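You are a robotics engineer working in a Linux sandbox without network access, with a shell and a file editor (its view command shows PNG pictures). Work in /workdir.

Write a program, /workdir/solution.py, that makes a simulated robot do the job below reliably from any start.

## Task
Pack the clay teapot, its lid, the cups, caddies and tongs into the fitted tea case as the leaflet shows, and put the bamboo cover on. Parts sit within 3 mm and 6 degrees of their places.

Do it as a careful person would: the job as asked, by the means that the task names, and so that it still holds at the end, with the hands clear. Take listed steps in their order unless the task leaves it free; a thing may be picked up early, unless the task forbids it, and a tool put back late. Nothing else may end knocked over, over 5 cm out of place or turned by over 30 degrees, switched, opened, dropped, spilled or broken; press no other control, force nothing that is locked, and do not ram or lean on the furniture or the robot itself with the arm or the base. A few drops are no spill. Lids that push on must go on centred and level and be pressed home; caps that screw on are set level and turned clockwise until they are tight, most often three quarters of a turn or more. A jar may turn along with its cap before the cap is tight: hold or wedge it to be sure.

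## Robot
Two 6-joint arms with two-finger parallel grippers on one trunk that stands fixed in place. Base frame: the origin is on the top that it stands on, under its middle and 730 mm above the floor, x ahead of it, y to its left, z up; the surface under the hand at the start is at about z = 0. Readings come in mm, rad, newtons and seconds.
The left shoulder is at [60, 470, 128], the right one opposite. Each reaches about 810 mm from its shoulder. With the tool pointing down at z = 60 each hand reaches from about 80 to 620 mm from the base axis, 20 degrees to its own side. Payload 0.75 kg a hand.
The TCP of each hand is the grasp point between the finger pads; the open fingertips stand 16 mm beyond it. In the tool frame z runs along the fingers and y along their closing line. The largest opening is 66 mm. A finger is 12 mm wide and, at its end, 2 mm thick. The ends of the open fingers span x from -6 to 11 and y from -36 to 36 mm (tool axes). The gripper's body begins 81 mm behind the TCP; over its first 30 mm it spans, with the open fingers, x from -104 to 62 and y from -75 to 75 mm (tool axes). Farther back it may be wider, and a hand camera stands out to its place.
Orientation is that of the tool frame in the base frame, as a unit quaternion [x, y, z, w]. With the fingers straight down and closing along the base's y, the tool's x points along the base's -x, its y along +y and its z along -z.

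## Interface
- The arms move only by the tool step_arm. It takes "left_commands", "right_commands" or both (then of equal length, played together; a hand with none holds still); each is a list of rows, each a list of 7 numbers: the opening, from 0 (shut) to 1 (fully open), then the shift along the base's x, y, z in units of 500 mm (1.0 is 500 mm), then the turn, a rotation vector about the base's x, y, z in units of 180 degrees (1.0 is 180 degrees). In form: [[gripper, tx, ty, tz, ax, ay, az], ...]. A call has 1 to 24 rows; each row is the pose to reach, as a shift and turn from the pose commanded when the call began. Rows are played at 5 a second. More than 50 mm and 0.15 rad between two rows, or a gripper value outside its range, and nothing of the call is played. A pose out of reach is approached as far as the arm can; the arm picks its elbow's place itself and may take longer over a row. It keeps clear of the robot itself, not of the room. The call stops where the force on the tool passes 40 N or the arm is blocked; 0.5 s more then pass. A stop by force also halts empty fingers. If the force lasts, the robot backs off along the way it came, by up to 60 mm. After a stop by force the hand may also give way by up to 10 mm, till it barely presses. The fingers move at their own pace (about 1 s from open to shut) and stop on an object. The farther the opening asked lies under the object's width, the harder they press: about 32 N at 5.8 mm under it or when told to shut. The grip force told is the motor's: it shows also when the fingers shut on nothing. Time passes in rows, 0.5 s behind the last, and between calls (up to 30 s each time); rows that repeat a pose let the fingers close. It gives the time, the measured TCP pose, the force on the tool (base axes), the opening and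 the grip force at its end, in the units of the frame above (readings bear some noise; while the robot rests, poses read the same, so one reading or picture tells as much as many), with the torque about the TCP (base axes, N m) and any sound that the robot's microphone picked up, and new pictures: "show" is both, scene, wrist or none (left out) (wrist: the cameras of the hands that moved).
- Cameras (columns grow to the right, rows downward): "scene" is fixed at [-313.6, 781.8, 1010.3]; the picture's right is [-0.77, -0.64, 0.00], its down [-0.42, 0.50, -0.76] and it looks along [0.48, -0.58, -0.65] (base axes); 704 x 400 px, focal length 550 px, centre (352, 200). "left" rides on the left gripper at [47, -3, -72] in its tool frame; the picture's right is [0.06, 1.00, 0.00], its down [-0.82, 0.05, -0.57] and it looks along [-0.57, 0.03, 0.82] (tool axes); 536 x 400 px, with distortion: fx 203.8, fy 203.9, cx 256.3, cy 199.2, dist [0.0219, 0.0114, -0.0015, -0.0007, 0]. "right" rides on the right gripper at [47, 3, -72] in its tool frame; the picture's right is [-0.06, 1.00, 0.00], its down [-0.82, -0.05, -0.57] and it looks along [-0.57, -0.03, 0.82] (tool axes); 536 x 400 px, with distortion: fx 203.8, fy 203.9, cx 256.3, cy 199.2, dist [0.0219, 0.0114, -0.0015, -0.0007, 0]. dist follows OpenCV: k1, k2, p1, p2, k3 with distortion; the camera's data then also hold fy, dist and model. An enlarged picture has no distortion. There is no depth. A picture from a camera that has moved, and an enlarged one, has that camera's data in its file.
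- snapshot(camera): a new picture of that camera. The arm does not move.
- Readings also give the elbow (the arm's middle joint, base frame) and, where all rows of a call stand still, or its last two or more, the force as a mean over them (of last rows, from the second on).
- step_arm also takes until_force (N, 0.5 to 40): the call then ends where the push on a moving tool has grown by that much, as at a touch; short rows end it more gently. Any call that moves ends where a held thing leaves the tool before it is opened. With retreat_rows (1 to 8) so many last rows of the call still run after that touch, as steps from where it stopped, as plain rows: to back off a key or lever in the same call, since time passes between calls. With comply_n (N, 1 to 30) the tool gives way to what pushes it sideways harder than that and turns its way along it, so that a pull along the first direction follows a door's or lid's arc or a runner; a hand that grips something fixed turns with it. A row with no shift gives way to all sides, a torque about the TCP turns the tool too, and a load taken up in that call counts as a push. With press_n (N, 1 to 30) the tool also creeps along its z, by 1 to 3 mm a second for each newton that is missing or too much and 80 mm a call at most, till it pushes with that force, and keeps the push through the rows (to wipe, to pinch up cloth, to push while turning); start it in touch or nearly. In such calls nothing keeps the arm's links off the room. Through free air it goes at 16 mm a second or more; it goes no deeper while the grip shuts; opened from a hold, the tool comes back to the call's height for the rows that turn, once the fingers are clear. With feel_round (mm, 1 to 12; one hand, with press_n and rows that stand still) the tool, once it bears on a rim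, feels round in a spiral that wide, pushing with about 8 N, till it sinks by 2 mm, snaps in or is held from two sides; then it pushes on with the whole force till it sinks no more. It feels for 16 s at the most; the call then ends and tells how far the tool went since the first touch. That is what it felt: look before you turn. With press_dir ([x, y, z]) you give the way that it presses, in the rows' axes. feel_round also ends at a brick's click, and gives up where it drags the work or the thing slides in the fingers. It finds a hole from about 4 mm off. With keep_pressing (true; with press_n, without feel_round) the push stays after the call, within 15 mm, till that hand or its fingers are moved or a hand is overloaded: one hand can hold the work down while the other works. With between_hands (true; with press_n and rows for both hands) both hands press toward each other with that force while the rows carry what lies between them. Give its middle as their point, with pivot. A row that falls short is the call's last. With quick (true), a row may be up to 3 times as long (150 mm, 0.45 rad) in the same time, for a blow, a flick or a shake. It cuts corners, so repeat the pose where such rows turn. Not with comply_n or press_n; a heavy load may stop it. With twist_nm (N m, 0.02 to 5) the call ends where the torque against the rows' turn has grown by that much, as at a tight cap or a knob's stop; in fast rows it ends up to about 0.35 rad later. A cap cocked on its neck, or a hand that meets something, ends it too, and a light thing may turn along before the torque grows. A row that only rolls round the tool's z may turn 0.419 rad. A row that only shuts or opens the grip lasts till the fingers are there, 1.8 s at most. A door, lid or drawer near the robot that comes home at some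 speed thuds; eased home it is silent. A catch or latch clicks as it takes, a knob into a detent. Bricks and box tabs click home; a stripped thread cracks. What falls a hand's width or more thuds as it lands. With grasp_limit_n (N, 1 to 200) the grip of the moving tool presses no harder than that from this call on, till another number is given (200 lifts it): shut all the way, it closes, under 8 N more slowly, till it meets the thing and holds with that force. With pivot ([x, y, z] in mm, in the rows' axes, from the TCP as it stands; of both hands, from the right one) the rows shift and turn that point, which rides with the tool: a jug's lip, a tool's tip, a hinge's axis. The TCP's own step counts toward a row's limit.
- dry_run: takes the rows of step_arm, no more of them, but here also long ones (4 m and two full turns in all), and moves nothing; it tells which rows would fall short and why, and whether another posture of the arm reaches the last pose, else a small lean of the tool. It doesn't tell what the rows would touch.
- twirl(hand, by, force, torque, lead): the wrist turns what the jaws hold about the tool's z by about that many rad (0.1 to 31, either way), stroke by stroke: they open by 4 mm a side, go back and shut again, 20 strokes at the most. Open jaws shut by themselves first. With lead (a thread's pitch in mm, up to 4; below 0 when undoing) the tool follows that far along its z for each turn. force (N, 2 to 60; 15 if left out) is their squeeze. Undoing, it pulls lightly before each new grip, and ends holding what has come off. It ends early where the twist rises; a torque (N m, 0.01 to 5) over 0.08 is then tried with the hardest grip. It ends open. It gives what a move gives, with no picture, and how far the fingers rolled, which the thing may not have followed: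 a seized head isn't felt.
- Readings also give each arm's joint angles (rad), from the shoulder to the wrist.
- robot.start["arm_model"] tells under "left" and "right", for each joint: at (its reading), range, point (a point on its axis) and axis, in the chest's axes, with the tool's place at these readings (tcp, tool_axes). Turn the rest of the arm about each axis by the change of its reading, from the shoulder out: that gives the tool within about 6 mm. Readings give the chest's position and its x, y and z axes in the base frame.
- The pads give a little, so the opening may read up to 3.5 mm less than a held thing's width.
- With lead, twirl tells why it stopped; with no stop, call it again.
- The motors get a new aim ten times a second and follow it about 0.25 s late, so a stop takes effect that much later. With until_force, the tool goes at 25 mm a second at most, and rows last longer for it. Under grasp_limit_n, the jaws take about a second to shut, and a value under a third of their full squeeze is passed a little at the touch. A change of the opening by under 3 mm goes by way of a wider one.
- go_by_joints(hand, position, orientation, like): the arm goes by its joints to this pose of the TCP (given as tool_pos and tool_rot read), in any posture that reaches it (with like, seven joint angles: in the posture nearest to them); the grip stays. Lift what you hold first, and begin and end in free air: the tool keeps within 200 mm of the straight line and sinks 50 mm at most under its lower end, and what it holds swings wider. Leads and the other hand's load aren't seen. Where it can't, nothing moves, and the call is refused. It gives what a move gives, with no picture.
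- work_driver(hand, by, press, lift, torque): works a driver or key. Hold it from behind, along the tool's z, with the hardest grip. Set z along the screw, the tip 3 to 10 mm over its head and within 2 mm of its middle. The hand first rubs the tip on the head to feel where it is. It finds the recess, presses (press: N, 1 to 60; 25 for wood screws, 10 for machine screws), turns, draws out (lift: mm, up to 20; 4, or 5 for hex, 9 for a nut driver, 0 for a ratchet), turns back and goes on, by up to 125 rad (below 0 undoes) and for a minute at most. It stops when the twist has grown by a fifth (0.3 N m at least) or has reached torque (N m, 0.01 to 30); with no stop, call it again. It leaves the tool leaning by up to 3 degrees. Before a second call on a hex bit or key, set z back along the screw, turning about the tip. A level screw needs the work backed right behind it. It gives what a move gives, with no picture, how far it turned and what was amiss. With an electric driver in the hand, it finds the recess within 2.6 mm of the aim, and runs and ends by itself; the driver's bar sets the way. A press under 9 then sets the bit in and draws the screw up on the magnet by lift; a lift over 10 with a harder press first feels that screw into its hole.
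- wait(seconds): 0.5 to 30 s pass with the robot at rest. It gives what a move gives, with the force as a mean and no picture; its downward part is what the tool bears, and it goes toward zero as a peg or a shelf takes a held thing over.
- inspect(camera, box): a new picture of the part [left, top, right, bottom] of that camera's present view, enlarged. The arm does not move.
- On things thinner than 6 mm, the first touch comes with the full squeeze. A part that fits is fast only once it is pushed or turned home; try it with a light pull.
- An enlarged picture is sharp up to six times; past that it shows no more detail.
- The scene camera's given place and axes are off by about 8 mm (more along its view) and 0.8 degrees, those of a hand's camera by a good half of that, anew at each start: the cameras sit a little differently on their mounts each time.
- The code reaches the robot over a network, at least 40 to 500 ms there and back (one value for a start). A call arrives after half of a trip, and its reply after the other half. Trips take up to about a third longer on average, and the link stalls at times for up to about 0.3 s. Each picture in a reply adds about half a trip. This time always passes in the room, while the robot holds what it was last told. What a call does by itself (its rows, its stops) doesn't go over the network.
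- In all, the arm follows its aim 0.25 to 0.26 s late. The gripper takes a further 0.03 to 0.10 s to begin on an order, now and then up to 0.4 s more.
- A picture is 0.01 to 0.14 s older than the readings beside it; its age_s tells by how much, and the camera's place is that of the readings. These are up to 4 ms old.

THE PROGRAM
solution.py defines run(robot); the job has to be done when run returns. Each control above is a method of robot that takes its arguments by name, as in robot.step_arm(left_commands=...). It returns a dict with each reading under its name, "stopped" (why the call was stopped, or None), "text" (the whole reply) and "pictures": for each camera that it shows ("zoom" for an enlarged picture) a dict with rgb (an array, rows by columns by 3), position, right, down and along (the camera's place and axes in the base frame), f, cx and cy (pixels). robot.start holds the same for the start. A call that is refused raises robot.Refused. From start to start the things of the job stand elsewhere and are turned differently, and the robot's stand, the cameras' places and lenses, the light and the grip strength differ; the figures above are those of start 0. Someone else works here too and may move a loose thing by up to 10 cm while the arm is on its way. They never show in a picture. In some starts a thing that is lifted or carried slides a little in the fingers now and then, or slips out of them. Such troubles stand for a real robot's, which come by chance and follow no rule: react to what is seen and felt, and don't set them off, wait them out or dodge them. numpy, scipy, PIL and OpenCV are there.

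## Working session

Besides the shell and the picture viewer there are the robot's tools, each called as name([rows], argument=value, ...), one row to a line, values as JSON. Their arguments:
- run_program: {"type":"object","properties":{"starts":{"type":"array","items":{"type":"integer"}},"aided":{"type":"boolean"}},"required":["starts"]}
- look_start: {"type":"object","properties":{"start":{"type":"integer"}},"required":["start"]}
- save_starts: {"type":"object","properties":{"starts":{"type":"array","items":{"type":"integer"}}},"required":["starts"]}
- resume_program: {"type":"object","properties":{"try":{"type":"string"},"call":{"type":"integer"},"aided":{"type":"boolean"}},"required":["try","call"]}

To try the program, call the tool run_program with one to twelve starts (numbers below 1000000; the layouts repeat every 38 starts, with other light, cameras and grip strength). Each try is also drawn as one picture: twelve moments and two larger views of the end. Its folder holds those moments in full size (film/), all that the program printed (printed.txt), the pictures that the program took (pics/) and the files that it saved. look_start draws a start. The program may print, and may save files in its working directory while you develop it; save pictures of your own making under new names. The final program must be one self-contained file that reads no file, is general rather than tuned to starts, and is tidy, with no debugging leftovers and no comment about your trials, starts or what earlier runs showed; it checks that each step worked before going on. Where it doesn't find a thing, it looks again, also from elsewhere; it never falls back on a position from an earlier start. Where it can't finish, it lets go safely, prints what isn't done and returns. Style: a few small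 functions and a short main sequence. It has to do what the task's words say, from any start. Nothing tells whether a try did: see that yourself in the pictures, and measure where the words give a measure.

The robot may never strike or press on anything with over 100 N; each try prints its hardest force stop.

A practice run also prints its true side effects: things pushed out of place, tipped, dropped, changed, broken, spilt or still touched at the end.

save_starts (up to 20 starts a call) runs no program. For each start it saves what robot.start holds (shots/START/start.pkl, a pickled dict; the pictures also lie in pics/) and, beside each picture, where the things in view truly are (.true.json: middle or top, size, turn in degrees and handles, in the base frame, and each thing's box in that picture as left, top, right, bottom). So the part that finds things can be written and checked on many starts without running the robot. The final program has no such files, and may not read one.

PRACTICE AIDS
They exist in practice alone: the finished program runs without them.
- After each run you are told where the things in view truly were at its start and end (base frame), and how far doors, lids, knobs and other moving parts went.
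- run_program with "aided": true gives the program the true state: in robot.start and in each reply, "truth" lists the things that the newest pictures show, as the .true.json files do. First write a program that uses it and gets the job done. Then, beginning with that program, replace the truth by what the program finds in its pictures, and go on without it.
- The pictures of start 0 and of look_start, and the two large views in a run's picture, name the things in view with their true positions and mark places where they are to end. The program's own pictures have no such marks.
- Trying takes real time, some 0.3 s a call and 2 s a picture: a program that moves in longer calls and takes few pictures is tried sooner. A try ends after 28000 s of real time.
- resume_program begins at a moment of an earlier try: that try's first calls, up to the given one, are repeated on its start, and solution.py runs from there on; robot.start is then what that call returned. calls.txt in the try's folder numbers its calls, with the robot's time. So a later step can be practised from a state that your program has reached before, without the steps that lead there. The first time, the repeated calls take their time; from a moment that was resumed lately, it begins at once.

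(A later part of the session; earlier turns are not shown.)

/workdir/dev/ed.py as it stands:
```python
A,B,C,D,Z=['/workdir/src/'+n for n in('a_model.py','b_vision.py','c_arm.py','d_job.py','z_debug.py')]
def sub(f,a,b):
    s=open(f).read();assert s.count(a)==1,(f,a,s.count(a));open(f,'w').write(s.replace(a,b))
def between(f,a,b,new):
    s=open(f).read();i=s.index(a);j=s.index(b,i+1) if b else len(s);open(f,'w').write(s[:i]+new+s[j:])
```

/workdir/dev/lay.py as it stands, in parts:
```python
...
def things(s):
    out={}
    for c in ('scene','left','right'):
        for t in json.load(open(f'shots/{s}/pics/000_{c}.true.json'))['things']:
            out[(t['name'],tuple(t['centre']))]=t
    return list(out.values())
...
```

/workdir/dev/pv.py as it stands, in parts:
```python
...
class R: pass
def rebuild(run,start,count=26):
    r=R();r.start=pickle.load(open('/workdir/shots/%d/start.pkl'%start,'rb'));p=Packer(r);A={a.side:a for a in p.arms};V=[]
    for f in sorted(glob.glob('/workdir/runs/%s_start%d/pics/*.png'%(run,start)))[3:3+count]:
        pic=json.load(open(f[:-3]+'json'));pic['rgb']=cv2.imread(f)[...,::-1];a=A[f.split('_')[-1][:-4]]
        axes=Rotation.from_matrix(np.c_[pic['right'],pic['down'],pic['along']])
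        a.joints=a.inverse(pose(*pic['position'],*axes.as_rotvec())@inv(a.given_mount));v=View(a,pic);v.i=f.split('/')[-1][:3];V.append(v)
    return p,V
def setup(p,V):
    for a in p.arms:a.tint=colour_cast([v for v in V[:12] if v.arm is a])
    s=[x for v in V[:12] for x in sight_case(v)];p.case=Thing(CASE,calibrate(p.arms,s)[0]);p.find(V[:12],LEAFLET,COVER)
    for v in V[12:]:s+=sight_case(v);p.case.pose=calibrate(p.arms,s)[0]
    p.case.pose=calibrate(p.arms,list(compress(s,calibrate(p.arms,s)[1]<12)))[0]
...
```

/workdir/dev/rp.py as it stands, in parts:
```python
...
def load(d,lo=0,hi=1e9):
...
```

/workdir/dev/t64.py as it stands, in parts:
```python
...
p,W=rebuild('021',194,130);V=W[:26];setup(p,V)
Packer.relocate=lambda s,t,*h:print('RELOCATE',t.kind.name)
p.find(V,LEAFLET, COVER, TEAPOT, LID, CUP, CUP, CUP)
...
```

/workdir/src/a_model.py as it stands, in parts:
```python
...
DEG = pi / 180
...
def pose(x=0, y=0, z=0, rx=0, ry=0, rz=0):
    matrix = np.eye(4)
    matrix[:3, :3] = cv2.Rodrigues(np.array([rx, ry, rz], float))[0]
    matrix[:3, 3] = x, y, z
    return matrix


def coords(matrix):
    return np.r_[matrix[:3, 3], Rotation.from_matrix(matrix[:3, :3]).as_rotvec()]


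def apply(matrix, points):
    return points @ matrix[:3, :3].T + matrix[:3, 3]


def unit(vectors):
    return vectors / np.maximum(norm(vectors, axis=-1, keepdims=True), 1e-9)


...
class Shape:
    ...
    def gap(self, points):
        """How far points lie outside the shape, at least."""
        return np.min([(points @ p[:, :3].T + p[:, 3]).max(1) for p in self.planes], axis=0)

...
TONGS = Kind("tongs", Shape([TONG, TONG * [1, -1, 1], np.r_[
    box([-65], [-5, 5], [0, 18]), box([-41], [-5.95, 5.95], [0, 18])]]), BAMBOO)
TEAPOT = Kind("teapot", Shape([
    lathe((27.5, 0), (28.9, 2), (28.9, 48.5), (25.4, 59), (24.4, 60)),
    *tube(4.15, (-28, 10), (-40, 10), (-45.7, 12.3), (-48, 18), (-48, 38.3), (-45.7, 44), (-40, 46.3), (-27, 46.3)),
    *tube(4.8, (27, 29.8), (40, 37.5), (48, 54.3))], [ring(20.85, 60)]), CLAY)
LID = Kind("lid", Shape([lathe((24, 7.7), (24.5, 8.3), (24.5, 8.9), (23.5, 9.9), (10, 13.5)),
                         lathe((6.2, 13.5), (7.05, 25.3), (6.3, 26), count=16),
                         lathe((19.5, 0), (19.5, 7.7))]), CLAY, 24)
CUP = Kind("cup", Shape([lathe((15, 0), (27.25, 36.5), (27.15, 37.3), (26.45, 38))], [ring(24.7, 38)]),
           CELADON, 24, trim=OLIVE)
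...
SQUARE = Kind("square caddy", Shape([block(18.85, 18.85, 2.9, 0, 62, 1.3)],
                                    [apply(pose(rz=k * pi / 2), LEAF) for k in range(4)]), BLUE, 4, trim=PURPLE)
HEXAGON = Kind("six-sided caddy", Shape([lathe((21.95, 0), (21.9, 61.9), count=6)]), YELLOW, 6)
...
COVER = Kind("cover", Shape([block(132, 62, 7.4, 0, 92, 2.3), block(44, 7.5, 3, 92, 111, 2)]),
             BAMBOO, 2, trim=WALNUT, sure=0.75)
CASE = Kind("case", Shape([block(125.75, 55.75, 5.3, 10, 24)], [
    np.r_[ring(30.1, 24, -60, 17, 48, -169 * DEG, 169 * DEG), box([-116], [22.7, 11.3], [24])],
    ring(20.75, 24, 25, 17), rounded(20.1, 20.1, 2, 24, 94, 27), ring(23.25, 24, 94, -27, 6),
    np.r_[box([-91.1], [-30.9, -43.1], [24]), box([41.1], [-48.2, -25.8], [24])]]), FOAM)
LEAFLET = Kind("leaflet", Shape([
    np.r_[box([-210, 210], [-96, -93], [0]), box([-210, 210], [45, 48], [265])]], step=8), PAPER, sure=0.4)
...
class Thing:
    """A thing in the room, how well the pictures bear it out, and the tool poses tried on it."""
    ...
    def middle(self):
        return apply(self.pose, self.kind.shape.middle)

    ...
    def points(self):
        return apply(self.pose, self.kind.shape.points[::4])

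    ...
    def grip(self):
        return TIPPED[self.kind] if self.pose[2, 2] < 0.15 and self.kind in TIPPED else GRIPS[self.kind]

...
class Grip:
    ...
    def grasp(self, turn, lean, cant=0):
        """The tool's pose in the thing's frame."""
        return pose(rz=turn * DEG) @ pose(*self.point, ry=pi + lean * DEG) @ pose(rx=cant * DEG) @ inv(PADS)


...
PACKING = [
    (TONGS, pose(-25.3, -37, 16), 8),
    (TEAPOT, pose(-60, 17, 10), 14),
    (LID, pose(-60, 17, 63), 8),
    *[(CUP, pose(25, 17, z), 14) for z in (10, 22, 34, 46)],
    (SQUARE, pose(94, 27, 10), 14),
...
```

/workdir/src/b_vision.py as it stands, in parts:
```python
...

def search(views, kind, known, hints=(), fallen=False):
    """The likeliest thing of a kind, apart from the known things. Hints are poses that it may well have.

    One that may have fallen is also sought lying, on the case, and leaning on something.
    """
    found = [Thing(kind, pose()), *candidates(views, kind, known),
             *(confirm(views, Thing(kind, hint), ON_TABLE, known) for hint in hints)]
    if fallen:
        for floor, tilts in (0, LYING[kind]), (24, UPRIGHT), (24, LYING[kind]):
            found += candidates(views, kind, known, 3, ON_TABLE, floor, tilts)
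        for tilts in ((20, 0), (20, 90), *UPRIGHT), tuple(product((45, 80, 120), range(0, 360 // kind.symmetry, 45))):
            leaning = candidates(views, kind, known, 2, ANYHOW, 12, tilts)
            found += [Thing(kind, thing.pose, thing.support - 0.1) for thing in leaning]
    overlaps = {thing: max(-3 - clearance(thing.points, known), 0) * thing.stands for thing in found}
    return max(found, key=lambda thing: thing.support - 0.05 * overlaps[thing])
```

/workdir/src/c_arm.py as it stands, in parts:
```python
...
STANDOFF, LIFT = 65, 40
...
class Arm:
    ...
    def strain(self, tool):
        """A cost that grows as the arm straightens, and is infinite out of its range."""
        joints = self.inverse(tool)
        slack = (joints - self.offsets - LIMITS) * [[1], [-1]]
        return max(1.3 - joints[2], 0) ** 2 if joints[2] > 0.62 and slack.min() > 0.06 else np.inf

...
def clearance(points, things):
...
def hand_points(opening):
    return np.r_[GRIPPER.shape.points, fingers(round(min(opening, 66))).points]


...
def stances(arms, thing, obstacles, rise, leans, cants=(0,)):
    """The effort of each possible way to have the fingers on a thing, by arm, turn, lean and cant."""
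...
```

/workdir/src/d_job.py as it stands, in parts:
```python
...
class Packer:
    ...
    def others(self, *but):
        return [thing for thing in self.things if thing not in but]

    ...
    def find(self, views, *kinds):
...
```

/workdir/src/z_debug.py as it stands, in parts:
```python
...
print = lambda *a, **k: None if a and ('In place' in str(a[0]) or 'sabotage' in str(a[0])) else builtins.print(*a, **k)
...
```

```bash
cd /workdir/runs && f(){ awk -v a=$2 -v b=$3 '$1>=a&&$1<=b{ if($4!=p){ if(p!="") printf "%s×%d ",substr(p,1,4),n; p=$4;n=0; if($4=="dry_run") printf "[%s %s]",$1,$2}; n++} END{printf "%s×%d\n",p,n}' 021_start$1/calls.txt; }; f 191 96 180; echo; f 195 325 440; echo; f 199 330 440; grep -h -c "meet" 0{16,17,18,19}_*/notes.txt | tr '\n' ' '; grep -h "meet" 0{16,17,18,19}_*/notes.txt | sed 's/^[0-9]* //; s/[0-9]\+/N/g' | cut -c1-260 | sort | uniq -c | sort -rn | head -8
```

```text
step×1 snap×1 step×2 go_b×1 [101 181.2]dry_×1 step×1 [103 185.7]dry_×1 step×1 snap×1 [106 189.7]dry_×1 step×1 snap×1 [109 193.1]dry_×1 step×1 snap×1 [112 225.8]dry_×1 step×1 [114 229.5]dry_×1 step×1 snap×1 [117 233.3]dry_×1 step×1 snap×1 [120 236.6]dry_×1 step×1 snap×1 [123 269.3]dry_×1 step×2 snap×1 [127 275.1]dry_×1 step×1 snap×1 [130 278.5]dry_×1 step×1 snap×1 [133 311.2]dry_×8 step×1 snap×1 step×1 snap×1 step×1 snap×1 step×3 [150 323.6]dry_×1 step×1 snap×1 step×14 [167 342.5]dry_×2 step×1 snap×1 step×1 snap×1 step×1 snap×1 step×3 [178 353.1]dry_×1 step×1 snapshot×1

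step×2 snap×1 step×3 snap×1 step×2 go_b×1 [335 598.0]dry_×88 step×1 [424 629.5]dry_×1 step×1 snap×1 step×1 snap×1 step×1 snap×1 step×3 [434 643.6]dry_×1 step×1 snap×1 step×1 snap×1 step×1 snapshot×1

step×1 snap×1 step×3 snap×1 step×2 go_b×1 [339 529.9]dry_×89 step×1 snap×1 step×1 snap×1 step×1 snap×1 step×3 [437 560.9]dry_×1 step×1 snap×1 step_arm×1
0 0 0 0 2 53 3 0 0 0 16 17 9 0 0 0 0 0 0 0 0 1 0 0 2 0 93 0 12 29 0 4 0 0 2 0 0 0 16 7 152 0 4 0 0 64 0 0     146 REPLY dry_run None ['left hand would fall short: row N, N (row N: the arm would meet the other arm; short by N.N mm and N.N rad; another posture of the arm reaches the last pose)']
    132 REPLY dry_run None ['left hand would fall short: row N, N, N (row N: the arm would meet the other arm; short by N.N mm and N.N rad; another posture of the arm reaches the last pose)']
     52 REPLY dry_run None ['left hand would fall short: row N, N, N (row N: the arm would meet the other arm; short by N.N mm and N.N rad; no clear posture reaches the last pose from here; it does with the tool turned by [-N.N, -N.N, N.N] rad about the base axes)']
     26 REPLY dry_run None ['left hand would fall short: row N, N, N (row N: the arm would meet the other arm; short by N.N mm and N.N rad; no clear posture reaches the last pose from here; it does with the tool turned by [-N.N, N.N, -N.N] rad about the base axes)']
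     26 REPLY dry_run None ["right hand would fall short: row N (row N: the arm would meet the robot's body; short by N.N mm and N.N rad; no clear posture reaches the last pose from here)"]
     19 REPLY dry_run None ['left hand would fall short: row N, N, N (row N: the arm would meet the other arm; short by N.N mm and N.N rad; no clear posture reaches the last pose from here; it does with the tool turned by [N.N, -N.N, N.N] rad about the base axes)']
     18 REPLY dry_run None ["right hand would fall short: row N (row N: the arm would meet the robot's body; short by N.N mm and N.N rad; no clear posture reaches the last pose from here; it does with the tool turned by [-N.N, -N.N, N.N] rad about the base axes)"]
     13 REPLY dry_run None ["right hand would fall short: row N (row N: the arm would meet the robot's body; short by N.N mm and N.N rad; no clear posture reaches the last pose from here; it does with the tool turned by [-N.N, N.N, N.N] rad about the base axes)"]
```

save_starts(starts=[191,195,199])

```text
shots/191: start.pkl, pics/000_scene.true.json, pics/000_right.true.json, pics/000_left.true.json
shots/195: start.pkl, pics/000_scene.true.json, pics/000_right.true.json, pics/000_left.true.json
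shots/199: start.pkl, pics/000_scene.true.json, pics/000_right.true.json, pics/000_left.true.json
```

```bash
cd /workdir/dev && cat > t65.py <<'EOF'
from pv import *
np.set_printoptions(precision=2,suppress=True,linewidth=200)
p,W=rebuild('021',191,45);V=W[:26];setup(p,V)
Packer.relocate=lambda s,t,*h:print('RELOCATE',t.kind.name)
p.find(V,LEAFLET, COVER, TEAPOT, LID, CUP, CUP, CUP, CUP, HEXAGON, SQUARE, TONGS)
for t in p.things:print(t.kind.name,t.middle,round(t.support,2),coords(t.pose)[3:]/DEG)
thing=p.things[-1];known=p.things[:-1];T=[]
for k in (29,32,35):
    close=W[k:k+3];f=search(close,TONGS,known,(thing.pose,),True);T.append(f.pose)
    print([v.i for v in close],f.middle,f.support,coords(f.pose)[3:]/DEG,f.pose[2,2],len(stances(p.arms,f,known,LIFT,range(-150,151,15),range(-16,17,8))))
pickle.dump((T,[(t.kind.name,t.pose) for t in known],[a.offsets for a in p.arms]),open('/tmp/t65.pkl','wb'))
f=Thing(TONGS,T[0])
for turn,lean,cant in product((0,180),(-30,-15,0,15,30),(-16,0,16)):
    tool=f.pose@f.grip.grasp(turn,lean,cant);pts=apply(tool,hand_points(39))
    print(turn,lean,cant,'strain',[round(a.strain(tool),2) for a in p.arms],'low',pts[:,2].min().round(1),{t.kind.name:round(clearance(pts,[t]),1) for t in known+[f] if clearance(pts,[t])<10})
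EOF
OMP_NUM_THREADS=1 python t65.py | sed 's/np.float64//g'
```

```text
stand [  5.61   0.   225.  ] 0.0 [0. 0. 0.]
case [293.57 -17.46  17.  ] 0.0 [  0.     0.   -83.21]
leaflet [ 553.6  -221.    135.88] 0.92 [ -0.36   0.55 -87.47]
cover [486.69 255.09  59.33] 0.92 [ -0.3   -0.03 110.07]
teapot [132.92   8.    28.19] 0.62 [  0.02  -0.02 140.83]
lid [255.42 211.68  13.12] 0.83 [ 0.03 -0.08  0.15]
cup [ 157.58 -202.39   18.62] 0.79 [-0.04  0.07 -1.05]
cup [  70.51 -217.21   18.8 ] 0.72 [-0.08  0.01 -1.27]
cup [ 216.88 -309.91   18.88] 0.71 [-0.08 -0.05  7.87]
cup [ 342.58 -424.74   18.8 ] 0.68 [0.03 0.09 8.41]
six-sided caddy [ 394.91 -252.32   29.9 ] 0.96 [-0.28  0.08 23.08]
square caddy [ 320.95 -294.16   30.25] 0.6 [-0.2   0.08 49.62]
tongs [405.35  28.74   8.29] 0.79 [  0.25  -0.24 -84.97]
['126', '129', '133'] [457.47 -49.47   7.83] 0.835187454421675 [  0.58  -0.5  -86.78] 0.9999269512851592 0
['139', '142', '146'] [456.23 -45.64   7.98] 0.8175905869513383 [  0.34  -0.35 -87.05] 0.9999694113904367 0
['151', '154', '157'] [456.37 -46.06   9.11] 0.8151193990330505 [  0.27  -0.28 -87.14] 0.999981168106301 3
0 -30 -16 strain [(0.0), inf] low 4.0 {'leaflet': (-0.5)}
0 -30 0 strain [(0.09), inf] low 9.0 {'leaflet': (-1.3)}
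0 -30 16 strain [inf, inf] low 4.5 {'leaflet': (-1.0)}
0 -15 -16 strain [(0.15), inf] low 4.1 {'leaflet': (0.1)}
0 -15 0 strain [inf, inf] low 9.6 {'leaflet': (-1.2)}
0 -15 16 strain [inf, inf] low 4.5 {'leaflet': (-1.2)}
0 0 -16 strain [inf, (0.09)] low 4.8 {'leaflet': (0.6)}
0 0 0 strain [inf, inf] low 10.6 {'leaflet': (-1.3)}
0 0 16 strain [inf, inf] low 5.3 {'leaflet': (-1.2)}
0 15 -16 strain [inf, (0.0)] low 4.7 {'leaflet': (0.4)}
0 15 0 strain [inf, (0.1)] low 10.3 {'leaflet': (-1.3)}
0 15 16 strain [inf, inf] low 5.2 {'leaflet': (-1.3)}
0 30 -16 strain [inf, 0] low 5.2 {'case': (8.0), 'leaflet': (-1.3)}
0 30 0 strain [inf, (0.0)] low 10.2 {'leaflet': (-1.3)}
0 30 16 strain [inf, (0.21)] low 5.7 {'leaflet': (-1.3)}
180 -30 -16 strain [inf, (0.08)] low 4.4 {'leaflet': (-1.2), 'tongs': (8.3)}
180 -30 0 strain [inf, 0] low 9.0 {'leaflet': (-1.3)}
180 -30 16 strain [inf, 0] low 4.0 {'leaflet': (-1.1), 'tongs': (8.3)}
180 -15 -16 strain [inf, (0.31)] low 4.5 {'leaflet': (-1.3), 'tongs': (8.4)}
180 -15 0 strain [inf, (0.02)] low 9.6 {'leaflet': (-1.3)}
180 -15 16 strain [inf, 0] low 4.0 {'leaflet': (-0.4), 'tongs': (8.4)}
180 0 -16 strain [inf, inf] low 5.3 {'leaflet': (-1.3), 'tongs': (9.3)}
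180 0 0 strain [inf, (0.19)] low 10.6 {'leaflet': (-1.3)}
180 0 16 strain [inf, (0.01)] low 4.8 {'leaflet': (0.2), 'tongs': (9.3)}
180 15 -16 strain [inf, inf] low 5.2 {'leaflet': (-1.3), 'tongs': (9.2)}
180 15 0 strain [inf, inf] low 10.3 {'leaflet': (-1.3)}
180 15 16 strain [inf, (0.15)] low 4.7 {'leaflet': (-0.0), 'tongs': (9.2)}
180 30 -16 strain [inf, inf] low 5.7 {'leaflet': (-1.3), 'tongs': (9.1)}
180 30 0 strain [(0.36), inf] low 10.2 {'leaflet': (-1.2)}
180 30 16 strain [(0.08), inf] low 5.2 {'leaflet': (-0.4), 'tongs': (9.1)}
```

```bash
cd /workdir && cat dev/t5.py; ls shots | tr '\n' ' '; ls dev | tr '\n' ' '
```

```text
import sys,pickle,time;sys.path[:0]=['/workdir','/workdir/dev']
from solution import *
import solution as S
import lay;S.DROP=0
class R: pass
REST={TEAPOT:[(43,0),(181,90)],CUP:[(37,0),(125,72),(181,180)],LID:[(80,0),(181,137.5)],SQUARE:[(31,0),(149,90),(181,180)],HEXAGON:[(31,0),(149,90),(181,180)]}
def settle(t,tilt=None,yaw=None):
    if tilt is None:
        now=np.arccos(t.pose[2,2].clip(-1,1))/DEG;tilt=[b for a,b in REST.get(t.kind,[(181,0)]) if now<a][0];yaw=np.arctan2(t.pose[1,2],t.pose[0,2])
    m=t.middle
    if tilt==0:t.pose=level(t.pose);return
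    t.pose=pose(*m,rz=yaw)@pose(ry=tilt*DEG)@pose(rz=pi/2+.53*(t.kind is TEAPOT))@pose(*-t.kind.shape.middle);t.pose=t.grounded().pose
def trial(n):
    s=n%38;rng=np.random.default_rng(n)
    r=R();r.start=pickle.load(open(f'shots/{s}/start.pkl','rb'));LAST['truth']=lay.things(s);NOTES.clear()
    p=Packer(r);p.things+=[t for k in NAMES.values() for t in truth(k)];p.case=[t for t in p.things if t.kind is CASE][0];out=[];t0=time.time()
    if n>37:
        for t in p.things:
            if t.kind in GRIPS:
                for _ in range(50):
                    m=Thing(t.kind,pose(*unit(rng.normal(size=2))*rng.uniform(30,100))@t.pose@pose(rz=rng.normal()*.3))
                    if n>999 and t.kind in REST:settle(m,rng.choice([b for a,b in REST[t.kind]]),rng.uniform(0,7))
                    if clearance(m.points,p.others(t))>15 and m.points[:,0].min()>-40 and min(norm((m.middle-a.shoulder)[:2]) for a in p.arms)<620:t.pose=m.pose;break
    def follow(a,path):
        a.joints=a.inverse(path[-1])
        if a.load:a.load.pose=a.tool@a.hold
    for a in p.arms:
        a.follow=lambda path,learn=0,a=a:follow(a,path);a.look=lambda:1;a.allows=lambda path:True;a.set_fingers=lambda *a,**k:0;a.anchor=lambda:0
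    def relocate(t,*h):t.lost=False;t.tried=();settle(t)
    def see(v,t,*a):t.support=1
    p.see=see;p.see_case=lambda *a:0;p.relocate=relocate;S.tell_top=lambda *a:0;LAST.update(left_ft_force=0,right_ft_force=0)
    def pr(s,*a):
        if 'In place' in s:return
        if 'reach' in s:raise KeyError
        out.append(s)
    S.print=pr
    c=[len(p.survey())]+[len(list(p.circle(a,p.case.middle,160,AROUND))) for a in p.arms]
    if sum(c)<25:out.append(str(c))
    for kind,seat,depth in PACKING:
        try:p.pack(kind,seat,depth)
        except KeyError:
            t=[t for t in p.things if t.lost][0];p.things.remove(t);out.append('UNREACH %s %s %d;'%(kind.name,t.middle[:2].round(),np.arccos(t.pose[2,2].clip(-1,1))/DEG))
        except Trouble as e:out.append(str(e))
    for a in p.arms:p.park(a)
    print(n,*out,'stagings',sum('SETDOWN' in x for x in NOTES),round(time.time()-t0),'s',flush=True)
if __name__=='__main__':
    import multiprocessing as mp
    mp.Pool(2).map(trial,list(map(int,sys.argv[1:])),1)
0 1 10 11 12 13 14 15 16 17 18 19 191 194 195 199 2 20 21 22 23 24 25 26 27 28 29 3 30 31 32 33 34 35 36 37 4 5 6 7 8 9 a.png an1.py an10.py an11.py an12.py an2.py an3.py an4.py an5.py an6.py an7.py an8.py an9.py b.png build.sh cal.pkl caseobs.pkl cupcol.pkl ed.py episodes.pkl exlib.py gen.py grid.py kin.py lay.png lay.py m0.png m1.png m2.png m3.png mont.py n.sh objobs.pkl pv.py rect.py replay.py rp.py s1.pkl s2.pkl shapes.pkl show.py t1.py t10.py t11.py t12.py t13.py t14.py t15.py t16.py t17.py t18.py t19.py t2.py t20.py t21.py t22.py t23.py t24.py t25.py t26.py t27.py t28.py t29.py t3.py t30.py t31.py t32.py t33.py t34.py t35.py t36.py t37.py t38.py t39.py t4.py t40.py t41.py t42.py t43.py t44.py t45.py t46.py t47.py t48.py t49.py t5.py t5.txt t50.py t51.py t52.py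 t5a.txt t5b.txt t6.py t60.py t61.py t62.py t63.py t64.py t65.py t7.py t8.py t9.py vis.py wide.pkl 
```

```bash
cd /workdir/dev && cat > t66.py <<'EOF'
from pv import *
import lay,time
NAMES = {'bamboo tongs': TONGS, 'clay teapot': TEAPOT, 'clay lid': LID, 'celadon cup': CUP, 'square caddy': SQUARE,
         'six-sided caddy': HEXAGON, 'bamboo cover': COVER, 'fitted tea case': CASE, 'leaflet': LEAFLET}
def trial(n):
    s=n%38;rng=np.random.default_rng(n)
    r=R();r.start=pickle.load(open(f'/workdir/shots/{s}/start.pkl','rb'));p=Packer(r)
    p.things+=[Thing(NAMES[t['name']],pose(*t['centre'][:2],t['foot_top_z'][0],rz=t['yaw']*DEG)) for t in lay.things(s) if t['name'] in NAMES]
    p.case=[t for t in p.things if t.kind is CASE][0];out=[]
    for a in p.arms:a.allows=lambda path:True
    for kind,seat,depth in PACKING:
        t=min((t for t in p.others(*p.packed) if t.kind is kind),key=lambda t:norm(t.middle-p.case.middle));o=p.others(t)
        for _ in range(50):
            m=Thing(kind,pose(*unit(rng.normal(size=2))*rng.uniform(40,100))@t.pose@pose(rz=rng.normal()*.1));gap=clearance(m.points,o)
            if gap>8 and m.points[:,0].min()>-40 and min(norm((m.middle-a.shoulder)[:2]) for a in p.arms)<620:break
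        else:m=t;gap=25
        if stances(p.arms,m,o,LIFT,(-10,)) or stances(p.arms,m,o,LIFT,range(-45,46,15),(-16,0,16)):res=0
        elif stances(p.arms,m,o,LIFT,range(-150,151,15),range(-16,17,8)):res=0
        elif stances(p.arms,m,o,LIFT,range(-150,151,15),(-24,24)):res=1
        else:res=2
        out.append((kind.name,res))
        if res:print(n,kind.name,res,m.middle[:2].round(),{x.kind.name:round(float(x.kind.shape.gap(apply(inv(x.pose),m.points)).min())) for x in o if x.kind.shape.gap(apply(inv(x.pose),m.points)).min()<50},flush=True)
        t.pose=p.case.pose@seat;p.packed[t]=seat
    return out
if __name__=='__main__':
    import multiprocessing as mp,collections
    print(sorted(collections.Counter(sum(mp.Pool(2).map(trial,range(38*8),1),[])).items()))
EOF
time OMP_NUM_THREADS=1 timeout 550 python t66.py | tail -70
```

```text
multiprocessing.pool.RemoteTraceback: 
"""
Traceback (most recent call last):
  File "/workdir/dev/t66.py", line 8, in trial
    p.things+=[Thing(NAMES[t['name']],pose(*t['centre'][:2],t['foot_top_z'][0],rz=t['yaw']*DEG)) for t in lay.things(s) if t['name'] in NAMES]
                                                                                                          ~~~~~~~~~~^^^
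  File "/workdir/dev/lay.py", line 5, in things
    for t in json.load(open(f'shots/{s}/pics/000_{c}.true.json'))['things']:
                       ~~~~^^^^^^^^^^^^^^^^^^^^^^^^^^^^^^^^^^^^^
FileNotFoundError: [Errno 2] No such file or directory: 'shots/0/pics/000_scene.true.json'
"""

The above exception was the direct cause of the following exception:

Traceback (most recent call last):
  File "/workdir/dev/t66.py", line 27, in <module>
    print(sorted(collections.Counter(sum(mp.Pool(2).map(trial,range(38*8),1),[])).items()))
                                         ~~~~~~~~~~~~~~^^^^^^^^^^^^^^^^^^^^^
FileNotFoundError: [Errno 2] No such file or directory: 'shots/0/pics/000_scene.true.json'

real	0m1.259s
user	0m1.420s
sys	0m0.220s
```

```bash
cd /workdir && time OMP_NUM_THREADS=1 timeout 550 python dev/t66.py | tail -70
```

```text
75 tongs 2 [ 579. -195.] {'leaflet': 9}
142 tongs 2 [ 525. -169.] {'leaflet': 15}
256 tongs 2 [ 516. -208.] {'leaflet': 10}
294 tongs 2 [ 533. -168.] {'leaflet': 25}
[(('cover', 0), 304), (('cup', 0), 1216), (('lid', 0), 304), (('six-sided caddy', 0), 304), (('square caddy', 0), 304), (('teapot', 0), 304), (('tongs', 0), 300), (('tongs', 2), 4)]
real	1m1.817s
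user	2m1.489s
sys	0m0.277s
```

```bash
cd /workdir/dev && python - <<'EOF'
from ed import *
sub(B,'''    overlaps = {thing: max(-3 - clearance(thing.points, known), 0) * thing.stands for thing in found}
    return max(found, key=lambda thing: thing.support - 0.05 * overlaps[thing])
''','''    return max(found, key=lambda thing: thing.support - 0.05 * overlap(thing, known))
''')
sub(B,'''def search(views, kind, known, hints=(), fallen=False):
''','''def overlap(thing, others):
    """How deep a thing that stands on the table reaches into others, beyond what a fit may be off by."""
    return max(-3 - clearance(np.vstack([thing.points, thing.middle]), others), 0) if thing.stands else 0


def search(views, kind, known, hints=(), fallen=False):
''')
EOF
cat > t67.py <<'EOF'
from pv import *
np.set_printoptions(precision=2,suppress=True,linewidth=200)
p,W=rebuild('021',194,41);V=W[:26];setup(p,V)
Packer.relocate=lambda s,t,*h:print('RELOCATE',t.kind.name)
p.find(V,LEAFLET, COVER, TEAPOT, LID, CUP, CUP, CUP, CUP, HEXAGON, SQUARE, TONGS)
for t in p.things[2:]:print(t.kind.name,t.middle,round(t.support,2),overlap(t,p.others(t)))
d=Thing(CUP,pose(381,-302.7));print('duplicate: penalty',0.05*overlap(d,p.things[:9]),'before',0.05*max(-3-clearance(d.points,p.things[:9]),0))
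EOF
OMP_NUM_THREADS=1 python t67.py; cd /workdir && cat src/a_model.py src/b_vision.py src/c_arm.py src/d_job.py > solution.py && python -c "import solution" && awk 'length>120' solution.py | wc -l && cp solution.py old/solution_final2.py && md5sum solution.py && diff old/solution_final1.py solution.py
```

```text
RELOCATE cup
leaflet [ 617.81 -171.51  133.87] 0.91 0
cover [581.49 275.2   56.14] 0.92 0
teapot [176.02 223.08  28.81] 0.71 0
lid [360.29 208.52  12.5 ] 0.85 0
cup [152.21 -67.63  18.45] 0.69 0
cup [ 150.1  -154.48   18.69] 0.65 0
cup [ 380.93 -306.68   18.72] 0.51 0
cup [  78.32 -316.61   19.19] 0.46 0
six-sided caddy [ 484.33 -144.73   29.1 ] 0.96 0
square caddy [  23.16 -202.29   30.08] 0.58 0
tongs [ 492.02 -303.69    8.1 ] 0.55 0
duplicate: penalty 0.6767015603000731 before 0.04192444225073588
0
3e63a9ea07a1eb922e8980d3fe9429c8  solution.py
525a526,530
> def overlap(thing, others):
>     """How deep a thing that stands on the table reaches into others, beyond what a fit may be off by."""
>     return max(-3 - clearance(np.vstack([thing.points, thing.middle]), others), 0) if thing.stands else 0
> 
> 
539,540c544
<     overlaps = {thing: max(-3 - clearance(thing.points, known), 0) * thing.stands for thing in found}
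<     return max(found, key=lambda thing: thing.support - 0.05 * overlaps[thing])
---
>     return max(found, key=lambda thing: thing.support - 0.05 * overlap(thing, known))
```

run_program(starts=[200,201,202,203,204,205,206,207,208,209,210,211])

```text
start 200: the program ran to its end; ended at 946 s after 613 calls; force stops 0; side effects: none; picture: runs/036_start200/film.png
truly, at the start (base frame, mm): fitted tea case middle [315.0, 0.0, 12.0], turned -90.0 degrees; bamboo tongs middle [462.0, 97.0, 9.0], turned -146.0 degrees; clay teapot middle [97.0, 207.0, 30.0], turned 83.0 degrees; clay lid middle [535.0, 253.0, 13.0], turned 177.0 degrees; celadon cup middle [164.0, -170.0, 19.0], turned 138.0 degrees; celadon cup middle [213.0, -357.0, 19.0], turned -143.0 degrees; celadon cup middle [163.0, 75.0, 19.0], turned 126.0 degrees; celadon cup middle [450.0, -174.0, 19.0], turned -25.0 degrees; square caddy middle [357.0, -189.0, 31.0], turned -28.0 degrees; six-sided caddy middle [384.0, -380.0, 31.0], turned -34.0 degrees; bamboo cover middle [469.0, 395.0, 56.0], turned -14.0 degrees; leaflet middle [630.0, -191.0, 133.0], turned -89.0 degrees
truly, at the end (base frame, mm): fitted tea case middle [315.0, 0.0, 12.0], turned -90.0 degrees; bamboo cover middle [316.0, -1.0, 66.0], turned -90.0 degrees
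Setback with the tongs: it does not go in.
Setback with the tongs: no tongs in the expected place.
In place: tongs, seen 0.4 mm aside.
In place: teapot, seen 1.0 mm aside.
Setback with the lid: no lid in the expected place.
Setback with the lid: it does not sit right.
In place: lid, seen 1.5 mm aside.
In place: cup, seen 0.3 mm aside.
In place: cup, seen 0.9 mm aside.
In place: cup, seen 0.8 mm aside.
In place: cup, seen 0.7 mm aside.
In place: square caddy, seen 0.9 mm aside.
In place: six-sided caddy, seen 0.4 mm aside.
In place: cover, seen 0.8 mm aside.

start 201: the program ran to its end; ended at 787 s after 482 calls; force stops 0; side effects: none; picture: runs/036_start201/film.png
truly, at the start (base frame, mm): fitted tea case middle [322.0, 41.0, 12.0], turned -95.0 degrees; bamboo tongs middle [429.0, -97.0, 9.0], turned -85.0 degrees; clay teapot middle [161.0, 214.0, 30.0], turned -164.0 degrees; clay lid middle [337.0, 247.0, 13.0], turned -40.0 degrees; celadon cup middle [242.0, -191.0, 19.0], turned -33.0 degrees; celadon cup middle [166.0, 63.0, 19.0], turned -99.0 degrees; celadon cup middle [444.0, -381.0, 19.0], turned 167.0 degrees; celadon cup middle [137.0, -179.0, 19.0], turned -89.0 degrees; square caddy middle [433.0, -248.0, 31.0], turned 161.0 degrees; six-sided caddy middle [347.0, -239.0, 31.0], turned -109.0 degrees; bamboo cover middle [562.0, 253.0, 56.0], turned 0.0 degrees; leaflet middle [628.0, -117.0, 133.0], turned -88.0 degrees
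truly, at the end (base frame, mm): fitted tea case middle [322.0, 41.0, 12.0], turned -95.0 degrees; bamboo cover middle [322.0, 41.0, 66.0], turned -96.0 degrees
Setback with the tongs: the fingers do not hold it.
In place: tongs, seen 0.7 mm aside.
In place: teapot, seen 1.8 mm aside.
In place: lid, seen 2.0 mm aside.
In place: cup, seen 1.1 mm aside.
In place: cup, seen 0.7 mm aside.
Setback with the cup: no cup in the expected place.
In place: cup, seen 0.3 mm aside.
In place: cup, seen 0.5 mm aside.
In place: square caddy, seen 0.2 mm aside.
In place: six-sided caddy, seen 1.0 mm aside.
In place: cover, seen 0.4 mm aside.

start 202: the program ran to its end; ended at 640 s after 487 calls; force stops 0; side effects: none; picture: runs/036_start202/film.png
truly, at the start (base frame, mm): fitted tea case middle [318.0, -16.0, 12.0], turned -88.0 degrees; bamboo tongs middle [453.0, -7.0, 9.0], turned 49.0 degrees; clay teapot middle [176.0, 160.0, 30.0], turned 19.0 degrees; clay lid middle [303.0, 215.0, 13.0], turned -163.0 degrees; celadon cup middle [150.0, -188.0, 19.0], turned 136.0 degrees; celadon cup middle [236.0, -293.0, 19.0], turned -97.0 degrees; celadon cup middle [178.0, 28.0, 19.0], turned 25.0 degrees; celadon cup middle [370.0, -241.0, 19.0], turned -56.0 degrees; square caddy middle [165.0, -80.0, 31.0], turned 148.0 degrees; six-sided caddy middle [379.0, -329.0, 31.0], turned -168.0 degrees; bamboo cover middle [574.0, 263.0, 56.0], turned -41.0 degrees; leaflet middle [635.0, -211.0, 133.0], turned -92.0 degrees
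truly, at the end (base frame, mm): fitted tea case middle [318.0, -16.0, 12.0], turned -88.0 degrees; bamboo cover middle [318.0, -17.0, 66.0], turned -89.0 degrees
Setback with the tongs: no tongs in the expected place.
In place: tongs, seen 0.7 mm aside.
In place: teapot, seen 1.3 mm aside.
In place: lid, seen 1.6 mm aside.
In place: cup, seen 1.0 mm aside.
In place: cup, seen 1.5 mm aside.
In place: cup, seen 2.5 mm aside.
In place: cup, seen 2.4 mm aside.
In place: square caddy, seen 1.1 mm aside.
In place: six-sided caddy, seen 0.2 mm aside.
In place: cover, seen 1.2 mm aside.

start 203: the program ran to its end; ended at 567 s after 431 calls; force stops 0; side effects: none; picture: runs/036_start203/film.png
truly, at the start (base frame, mm): fitted tea case middle [315.0, 50.0, 12.0], turned -90.0 degrees; bamboo tongs middle [140.0, -9.0, 9.0], turned -125.0 degrees; clay teapot middle [65.0, 287.0, 30.0], turned 170.0 degrees; clay lid middle [259.0, 260.0, 13.0], turned -112.0 degrees; celadon cup middle [173.0, 127.0, 19.0], turned 43.0 degrees; celadon cup middle [298.0, -243.0, 19.0], turned 6.0 degrees; celadon cup middle [184.0, -126.0, 19.0], turned 118.0 degrees; celadon cup middle [440.0, 45.0, 19.0], turned -105.0 degrees; square caddy middle [427.0, -205.0, 31.0], turned 125.0 degrees; six-sided caddy middle [283.0, -318.0, 31.0], turned 14.0 degrees; bamboo cover middle [565.0, 340.0, 56.0], turned -123.0 degrees; leaflet middle [624.0, -48.0, 133.0], turned -92.0 degrees
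truly, at the end (base frame, mm): fitted tea case middle [315.0, 50.0, 12.0], turned -90.0 degrees; bamboo cover middle [315.0, 49.0, 66.0], turned 90.0 degrees
In place: tongs, seen 2.0 mm aside.
In place: teapot, seen 0.7 mm aside.
In place: lid, seen 2.5 mm aside.
In place: cup, seen 0.7 mm aside.
In place: cup, seen 0.6 mm aside.
In place: cup, seen 0.2 mm aside.
In place: cup, seen 0.7 mm aside.
In place: square caddy, seen 0.6 mm aside.
In place: six-sided caddy, seen 0.4 mm aside.
In place: cover, seen 0.3 mm aside.

start 204: the program ran to its end; ended at 690 s after 420 calls; force stops 0; side effects: none; picture: runs/036_start204/film.png
truly, at the start (base frame, mm): fitted tea case middle [321.0, -14.0, 12.0], turned -92.0 degrees; bamboo tongs middle [448.0, -117.0, 9.0], turned 75.0 degrees; clay teapot middle [113.0, 141.0, 30.0], turned 106.0 degrees; clay lid middle [302.0, 217.0, 13.0], turned -69.0 degrees; celadon cup middle [323.0, -366.0, 19.0], turned 90.0 degrees; celadon cup middle [189.0, -281.0, 19.0], turned -42.0 degrees; celadon cup middle [323.0, -255.0, 19.0], turned -146.0 degrees; celadon cup middle [168.0, -37.0, 19.0], turned 164.0 degrees; square caddy middle [229.0, -184.0, 31.0], turned -5.0 degrees; six-sided caddy middle [474.0, -327.0, 31.0], turned -54.0 degrees; bamboo cover middle [542.0, 289.0, 56.0], turned -136.0 degrees; leaflet middle [634.0, -98.0, 133.0], turned -87.0 degrees
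truly, at the end (base frame, mm): fitted tea case middle [321.0, -14.0, 12.0], turned -92.0 degrees; bamboo cover middle [321.0, -13.0, 66.0], turned 88.0 degrees
In place: tongs, seen 0.3 mm aside.
In place: teapot, seen 1.0 mm aside.
In place: lid, seen 0.6 mm aside.
In place: cup, seen 0.8 mm aside.
In place: cup, seen 0.3 mm aside.
In place: cup, seen 0.3 mm aside.
In place: cup, seen 0.5 mm aside.
In place: square caddy, seen 0.7 mm aside.
In place: six-sided caddy, seen 1.1 mm aside.
In place: cover, seen 1.3 mm aside.

start 205: the program ran to its end; ended at 609 s after 461 calls; force stops 0; side effects: none; picture: runs/036_start205/film.png
truly, at the start (base frame, mm): fitted tea case middle [322.0, -51.0, 12.0], turned 90.0 degrees; bamboo tongs middle [352.0, 195.0, 9.0], turned -119.0 degrees; clay teapot middle [213.0, 154.0, 30.0], turned 168.0 degrees; clay lid middle [451.0, -11.0, 13.0], turned -5.0 degrees; celadon cup middle [448.0, -197.0, 19.0], turned 86.0 degrees; celadon cup middle [70.0, -86.0, 19.0], turned 3.0 degrees; celadon cup middle [330.0, -274.0, 19.0], turned -171.0 degrees; celadon cup middle [55.0, -190.0, 19.0], turned 54.0 degrees; square caddy middle [212.0, -27.0, 31.0], turned -21.0 degrees; six-sided caddy middle [452.0, -96.0, 31.0], turned -17.0 degrees; bamboo cover middle [543.0, 315.0, 56.0], turned -50.0 degrees; leaflet middle [644.0, -198.0, 133.0], turned -89.0 degrees
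truly, at the end (base frame, mm): fitted tea case middle [323.0, -51.0, 12.0], turned 90.0 degrees; bamboo cover middle [322.0, -52.0, 66.0], turned -90.0 degrees
Setback with the tongs: no tongs in the expected place.
In place: tongs, seen 0.5 mm aside.
In place: teapot, seen 0.7 mm aside.
In place: lid, seen 1.9 mm aside.
In place: cup, seen 1.5 mm aside.
In place: cup, seen 1.2 mm aside.
In place: cup, seen 0.3 mm aside.
In place: cup, seen 0.1 mm aside.
In place: square caddy, seen 0.9 mm aside.
In place: six-sided caddy, seen 0.4 mm aside.
In place: cover, seen 0.3 mm aside.

start 206: the program ran to its end; ended at 663 s after 466 calls; force stops 0; side effects: none; picture: runs/036_start206/film.png
truly, at the start (base frame, mm): fitted tea case middle [297.0, 58.0, 12.0], turned -89.0 degrees; bamboo tongs middle [428.0, 38.0, 9.0], turned -68.0 degrees; clay teapot middle [239.0, 290.0, 30.0], turned 150.0 degrees; clay lid middle [421.0, 222.0, 13.0], turned -98.0 degrees; celadon cup middle [141.0, 100.0, 19.0], turned 128.0 degrees; celadon cup middle [136.0, -230.0, 19.0], turned 144.0 degrees; celadon cup middle [347.0, -144.0, 19.0], turned -103.0 degrees; celadon cup middle [184.0, -337.0, 19.0], turned 19.0 degrees; square caddy middle [303.0, -235.0, 31.0], turned 122.0 degrees; six-sided caddy middle [560.0, -285.0, 31.0], turned -66.0 degrees; bamboo cover middle [547.0, 399.0, 56.0], turned -174.0 degrees; leaflet middle [624.0, 3.0, 133.0], turned -97.0 degrees
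truly, at the end (base frame, mm): fitted tea case middle [297.0, 58.0, 12.0], turned -89.0 degrees; bamboo cover middle [297.0, 57.0, 66.0], turned 91.0 degrees
In place: tongs, seen 0.8 mm aside.
Setback with the teapot: no teapot in the expected place.
In place: teapot, seen 0.7 mm aside.
In place: lid, seen 1.3 mm aside.
In place: cup, seen 1.0 mm aside.
In place: cup, seen 1.0 mm aside.
In place: cup, seen 1.3 mm aside.
In place: cup, seen 2.0 mm aside.
In place: square caddy, seen 0.7 mm aside.
In place: six-sided caddy, seen 1.2 mm aside.
In place: cover, seen 1.9 mm aside.

start 207: the program ran to its end; ended at 707 s after 435 calls; force stops 0; side effects: none; picture: runs/036_start207/film.png
truly, at the start (base frame, mm): fitted tea case middle [355.0, -77.0, 12.0], turned -91.0 degrees; bamboo tongs middle [486.0, -49.0, 9.0], turned 66.0 degrees; clay teapot middle [306.0, 153.0, 30.0], turned -3.0 degrees; clay lid middle [315.0, 231.0, 13.0], turned 170.0 degrees; celadon cup middle [120.0, -164.0, 19.0], turned 62.0 degrees; celadon cup middle [147.0, -42.0, 19.0], turned -67.0 degrees; celadon cup middle [445.0, -332.0, 19.0], turned -84.0 degrees; square caddy middle [462.0, -213.0, 31.0], turned -85.0 degrees; six-sided caddy middle [240.0, -362.0, 31.0], turned -80.0 degrees; bamboo cover middle [557.0, 215.0, 56.0], turned -97.0 degrees; leaflet middle [641.0, -164.0, 133.0], turned -90.0 degrees
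truly, at the end (base frame, mm): fitted tea case middle [355.0, -77.0, 12.0], turned -91.0 degrees; bamboo cover middle [356.0, -78.0, 66.0], turned -91.0 degrees
In place: tongs, seen 0.3 mm aside.
In place: teapot, seen 2.2 mm aside.
In place: lid, seen 1.1 mm aside.
In place: cup, seen 0.7 mm aside.
Setback with the cup: no cup in the expected place.
In place: cup, seen 0.4 mm aside.
In place: cup, seen 0.3 mm aside.
In place: cup, seen 0.6 mm aside.
In place: square caddy, seen 0.6 mm aside.
In place: six-sided caddy, seen 0.5 mm aside.
In place: cover, seen 1.6 mm aside.

start 208: the program ran to its end; ended at 730 s after 554 calls; force stops 0; side effects: none; picture: runs/036_start208/film.png
truly, at the start (base frame, mm): fitted tea case middle [328.0, -35.0, 12.0], turned -86.0 degrees; bamboo tongs middle [476.0, -158.0, 9.0], turned 66.0 degrees; clay teapot middle [175.0, 128.0, 30.0], turned 155.0 degrees; clay lid middle [344.0, 179.0, 13.0], turned -174.0 degrees; celadon cup middle [170.0, -183.0, 19.0], turned 34.0 degrees; celadon cup middle [385.0, -227.0, 19.0], turned 148.0 degrees; celadon cup middle [191.0, -82.0, 19.0], turned -31.0 degrees; celadon cup middle [256.0, -283.0, 19.0], turned 83.0 degrees; square caddy middle [449.0, -349.0, 31.0], turned 134.0 degrees; six-sided caddy middle [199.0, -366.0, 31.0], turned 109.0 degrees; bamboo cover middle [555.0, 289.0, 56.0], turned -88.0 degrees; leaflet middle [634.0, -149.0, 133.0], turned -92.0 degrees
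truly, at the end (base frame, mm): fitted tea case middle [328.0, -35.0, 12.0], turned -86.0 degrees; bamboo cover middle [328.0, -35.0, 66.0], turned -87.0 degrees
Setback with the tongs: it does not go in.
In place: tongs, seen 0.8 mm aside.
In place: teapot, seen 1.0 mm aside.
In place: lid, seen 1.4 mm aside.
In place: cup, seen 0.7 mm aside.
Setback with the cup: no cup in the expected place.
In place: cup, seen 0.6 mm aside.
In place: cup, seen 0.9 mm aside.
In place: cup, seen 1.3 mm aside.
In place: square caddy, seen 0.3 mm aside.
In place: six-sided caddy, seen 0.5 mm aside.
In place: cover, seen 0.9 mm aside.

start 209: the program ran to its end; ended at 732 s after 450 calls; force stops 0; side effects: none; picture: runs/036_start209/film.png
truly, at the start (base frame, mm): fitted tea case middle [314.0, 33.0, 12.0], turned -90.0 degrees; bamboo tongs middle [453.0, 82.0, 9.0], turned 110.0 degrees; clay teapot middle [70.0, 117.0, 30.0], turned 131.0 degrees; clay lid middle [376.0, 246.0, 13.0], turned -45.0 degrees; celadon cup middle [284.0, -233.0, 19.0], turned 105.0 degrees; celadon cup middle [176.0, 11.0, 19.0], turned -1.0 degrees; celadon cup middle [277.0, -339.0, 19.0], turned -125.0 degrees; celadon cup middle [459.0, -192.0, 19.0], turned 119.0 degrees; square caddy middle [209.0, 151.0, 31.0], turned 159.0 degrees; six-sided caddy middle [365.0, -328.0, 31.0], turned 38.0 degrees; bamboo cover middle [539.0, 351.0, 56.0], turned -113.0 degrees; leaflet middle [628.0, -65.0, 133.0], turned -88.0 degrees
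truly, at the end (base frame, mm): fitted tea case middle [314.0, 33.0, 12.0], turned -90.0 degrees; bamboo cover middle [314.0, 32.0, 66.0], turned 90.0 degrees
In place: tongs, seen 1.2 mm aside.
In place: teapot, seen 0.6 mm aside.
In place: lid, seen 1.4 mm aside.
In place: cup, seen 0.4 mm aside.
In place: cup, seen 0.9 mm aside.
In place: cup, seen 1.4 mm aside.
In place: cup, seen 1.8 mm aside.
In place: square caddy, seen 1.1 mm aside.
In place: six-sided caddy, seen 0.9 mm aside.
Setback with the cover: the fingers do not hold it.
In place: cover, seen 1.0 mm aside.

start 210: the program ran to its end; ended at 627 s after 421 calls; force stops 0; side effects: none; picture: runs/036_start210/film.png
truly, at the start (base frame, mm): fitted tea case middle [324.0, -20.0, 12.0], turned 94.0 degrees; bamboo tongs middle [459.0, -111.0, 9.0], turned 59.0 degrees; clay teapot middle [123.0, 149.0, 30.0], turned 89.0 degrees; clay lid middle [255.0, 230.0, 13.0], turned -25.0 degrees; celadon cup middle [200.0, -39.0, 19.0], turned -86.0 degrees; celadon cup middle [227.0, -405.0, 19.0], turned -116.0 degrees; celadon cup middle [108.0, -262.0, 19.0], turned 98.0 degrees; celadon cup middle [150.0, -137.0, 19.0], turned 20.0 degrees; square caddy middle [376.0, -444.0, 31.0], turned 111.0 degrees; six-sided caddy middle [331.0, -301.0, 31.0], turned -42.0 degrees; bamboo cover middle [566.0, 224.0, 56.0], turned 91.0 degrees; leaflet middle [631.0, -203.0, 133.0], turned -94.0 degrees
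truly, at the end (base frame, mm): fitted tea case middle [324.0, -20.0, 12.0], turned 94.0 degrees; bamboo cover middle [324.0, -21.0, 66.0], turned 94.0 degrees
In place: tongs, seen 0.8 mm aside.
In place: teapot, seen 1.7 mm aside.
In place: lid, seen 2.9 mm aside.
In place: cup, seen 0.9 mm aside.
In place: cup, seen 0.5 mm aside.
In place: cup, seen 0.4 mm aside.
In place: cup, seen 1.3 mm aside.
In place: square caddy, seen 1.3 mm aside.
In place: six-sided caddy, seen 0.5 mm aside.
In place: cover, seen 0.2 mm aside.

start 211: the program ran to its end; ended at 724 s after 502 calls; force stops 0; side effects: none; picture: runs/036_start211/film.png
truly, at the start (base frame, mm): fitted tea case middle [315.0, 50.0, 12.0], turned -90.0 degrees; bamboo tongs middle [450.0, 28.0, 9.0], turned 137.0 degrees; clay teapot middle [247.0, 291.0, 30.0], turned -10.0 degrees; clay lid middle [136.0, 200.0, 13.0], turned 142.0 degrees; celadon cup middle [100.0, -36.0, 19.0], turned 110.0 degrees; celadon cup middle [115.0, -162.0, 19.0], turned -104.0 degrees; celadon cup middle [237.0, -364.0, 19.0], turned 75.0 degrees; celadon cup middle [290.0, -213.0, 19.0], turned -24.0 degrees; square caddy middle [203.0, 39.0, 31.0], turned 145.0 degrees; six-sided caddy middle [484.0, -188.0, 31.0], turned 83.0 degrees; bamboo cover middle [566.0, 268.0, 56.0], turned -165.0 degrees; leaflet middle [633.0, -87.0, 133.0], turned -89.0 degrees
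truly, at the end (base frame, mm): fitted tea case middle [315.0, 50.0, 12.0], turned -90.0 degrees; bamboo cover middle [315.0, 49.0, 66.0], turned 90.0 degrees
In place: tongs, seen 1.1 mm aside.
In place: teapot, seen 0.2 mm aside.
Setback with the lid: it does not sit right.
In place: lid, seen 1.6 mm aside.
In place: cup, seen 1.3 mm aside.
In place: cup, seen 0.9 mm aside.
In place: cup, seen 0.8 mm aside.
In place: cup, seen 1.4 mm aside.
In place: square caddy, seen 0.4 mm aside.
In place: six-sided caddy, seen 1.0 mm aside.
In place: cover, seen 0.5 mm aside.
```

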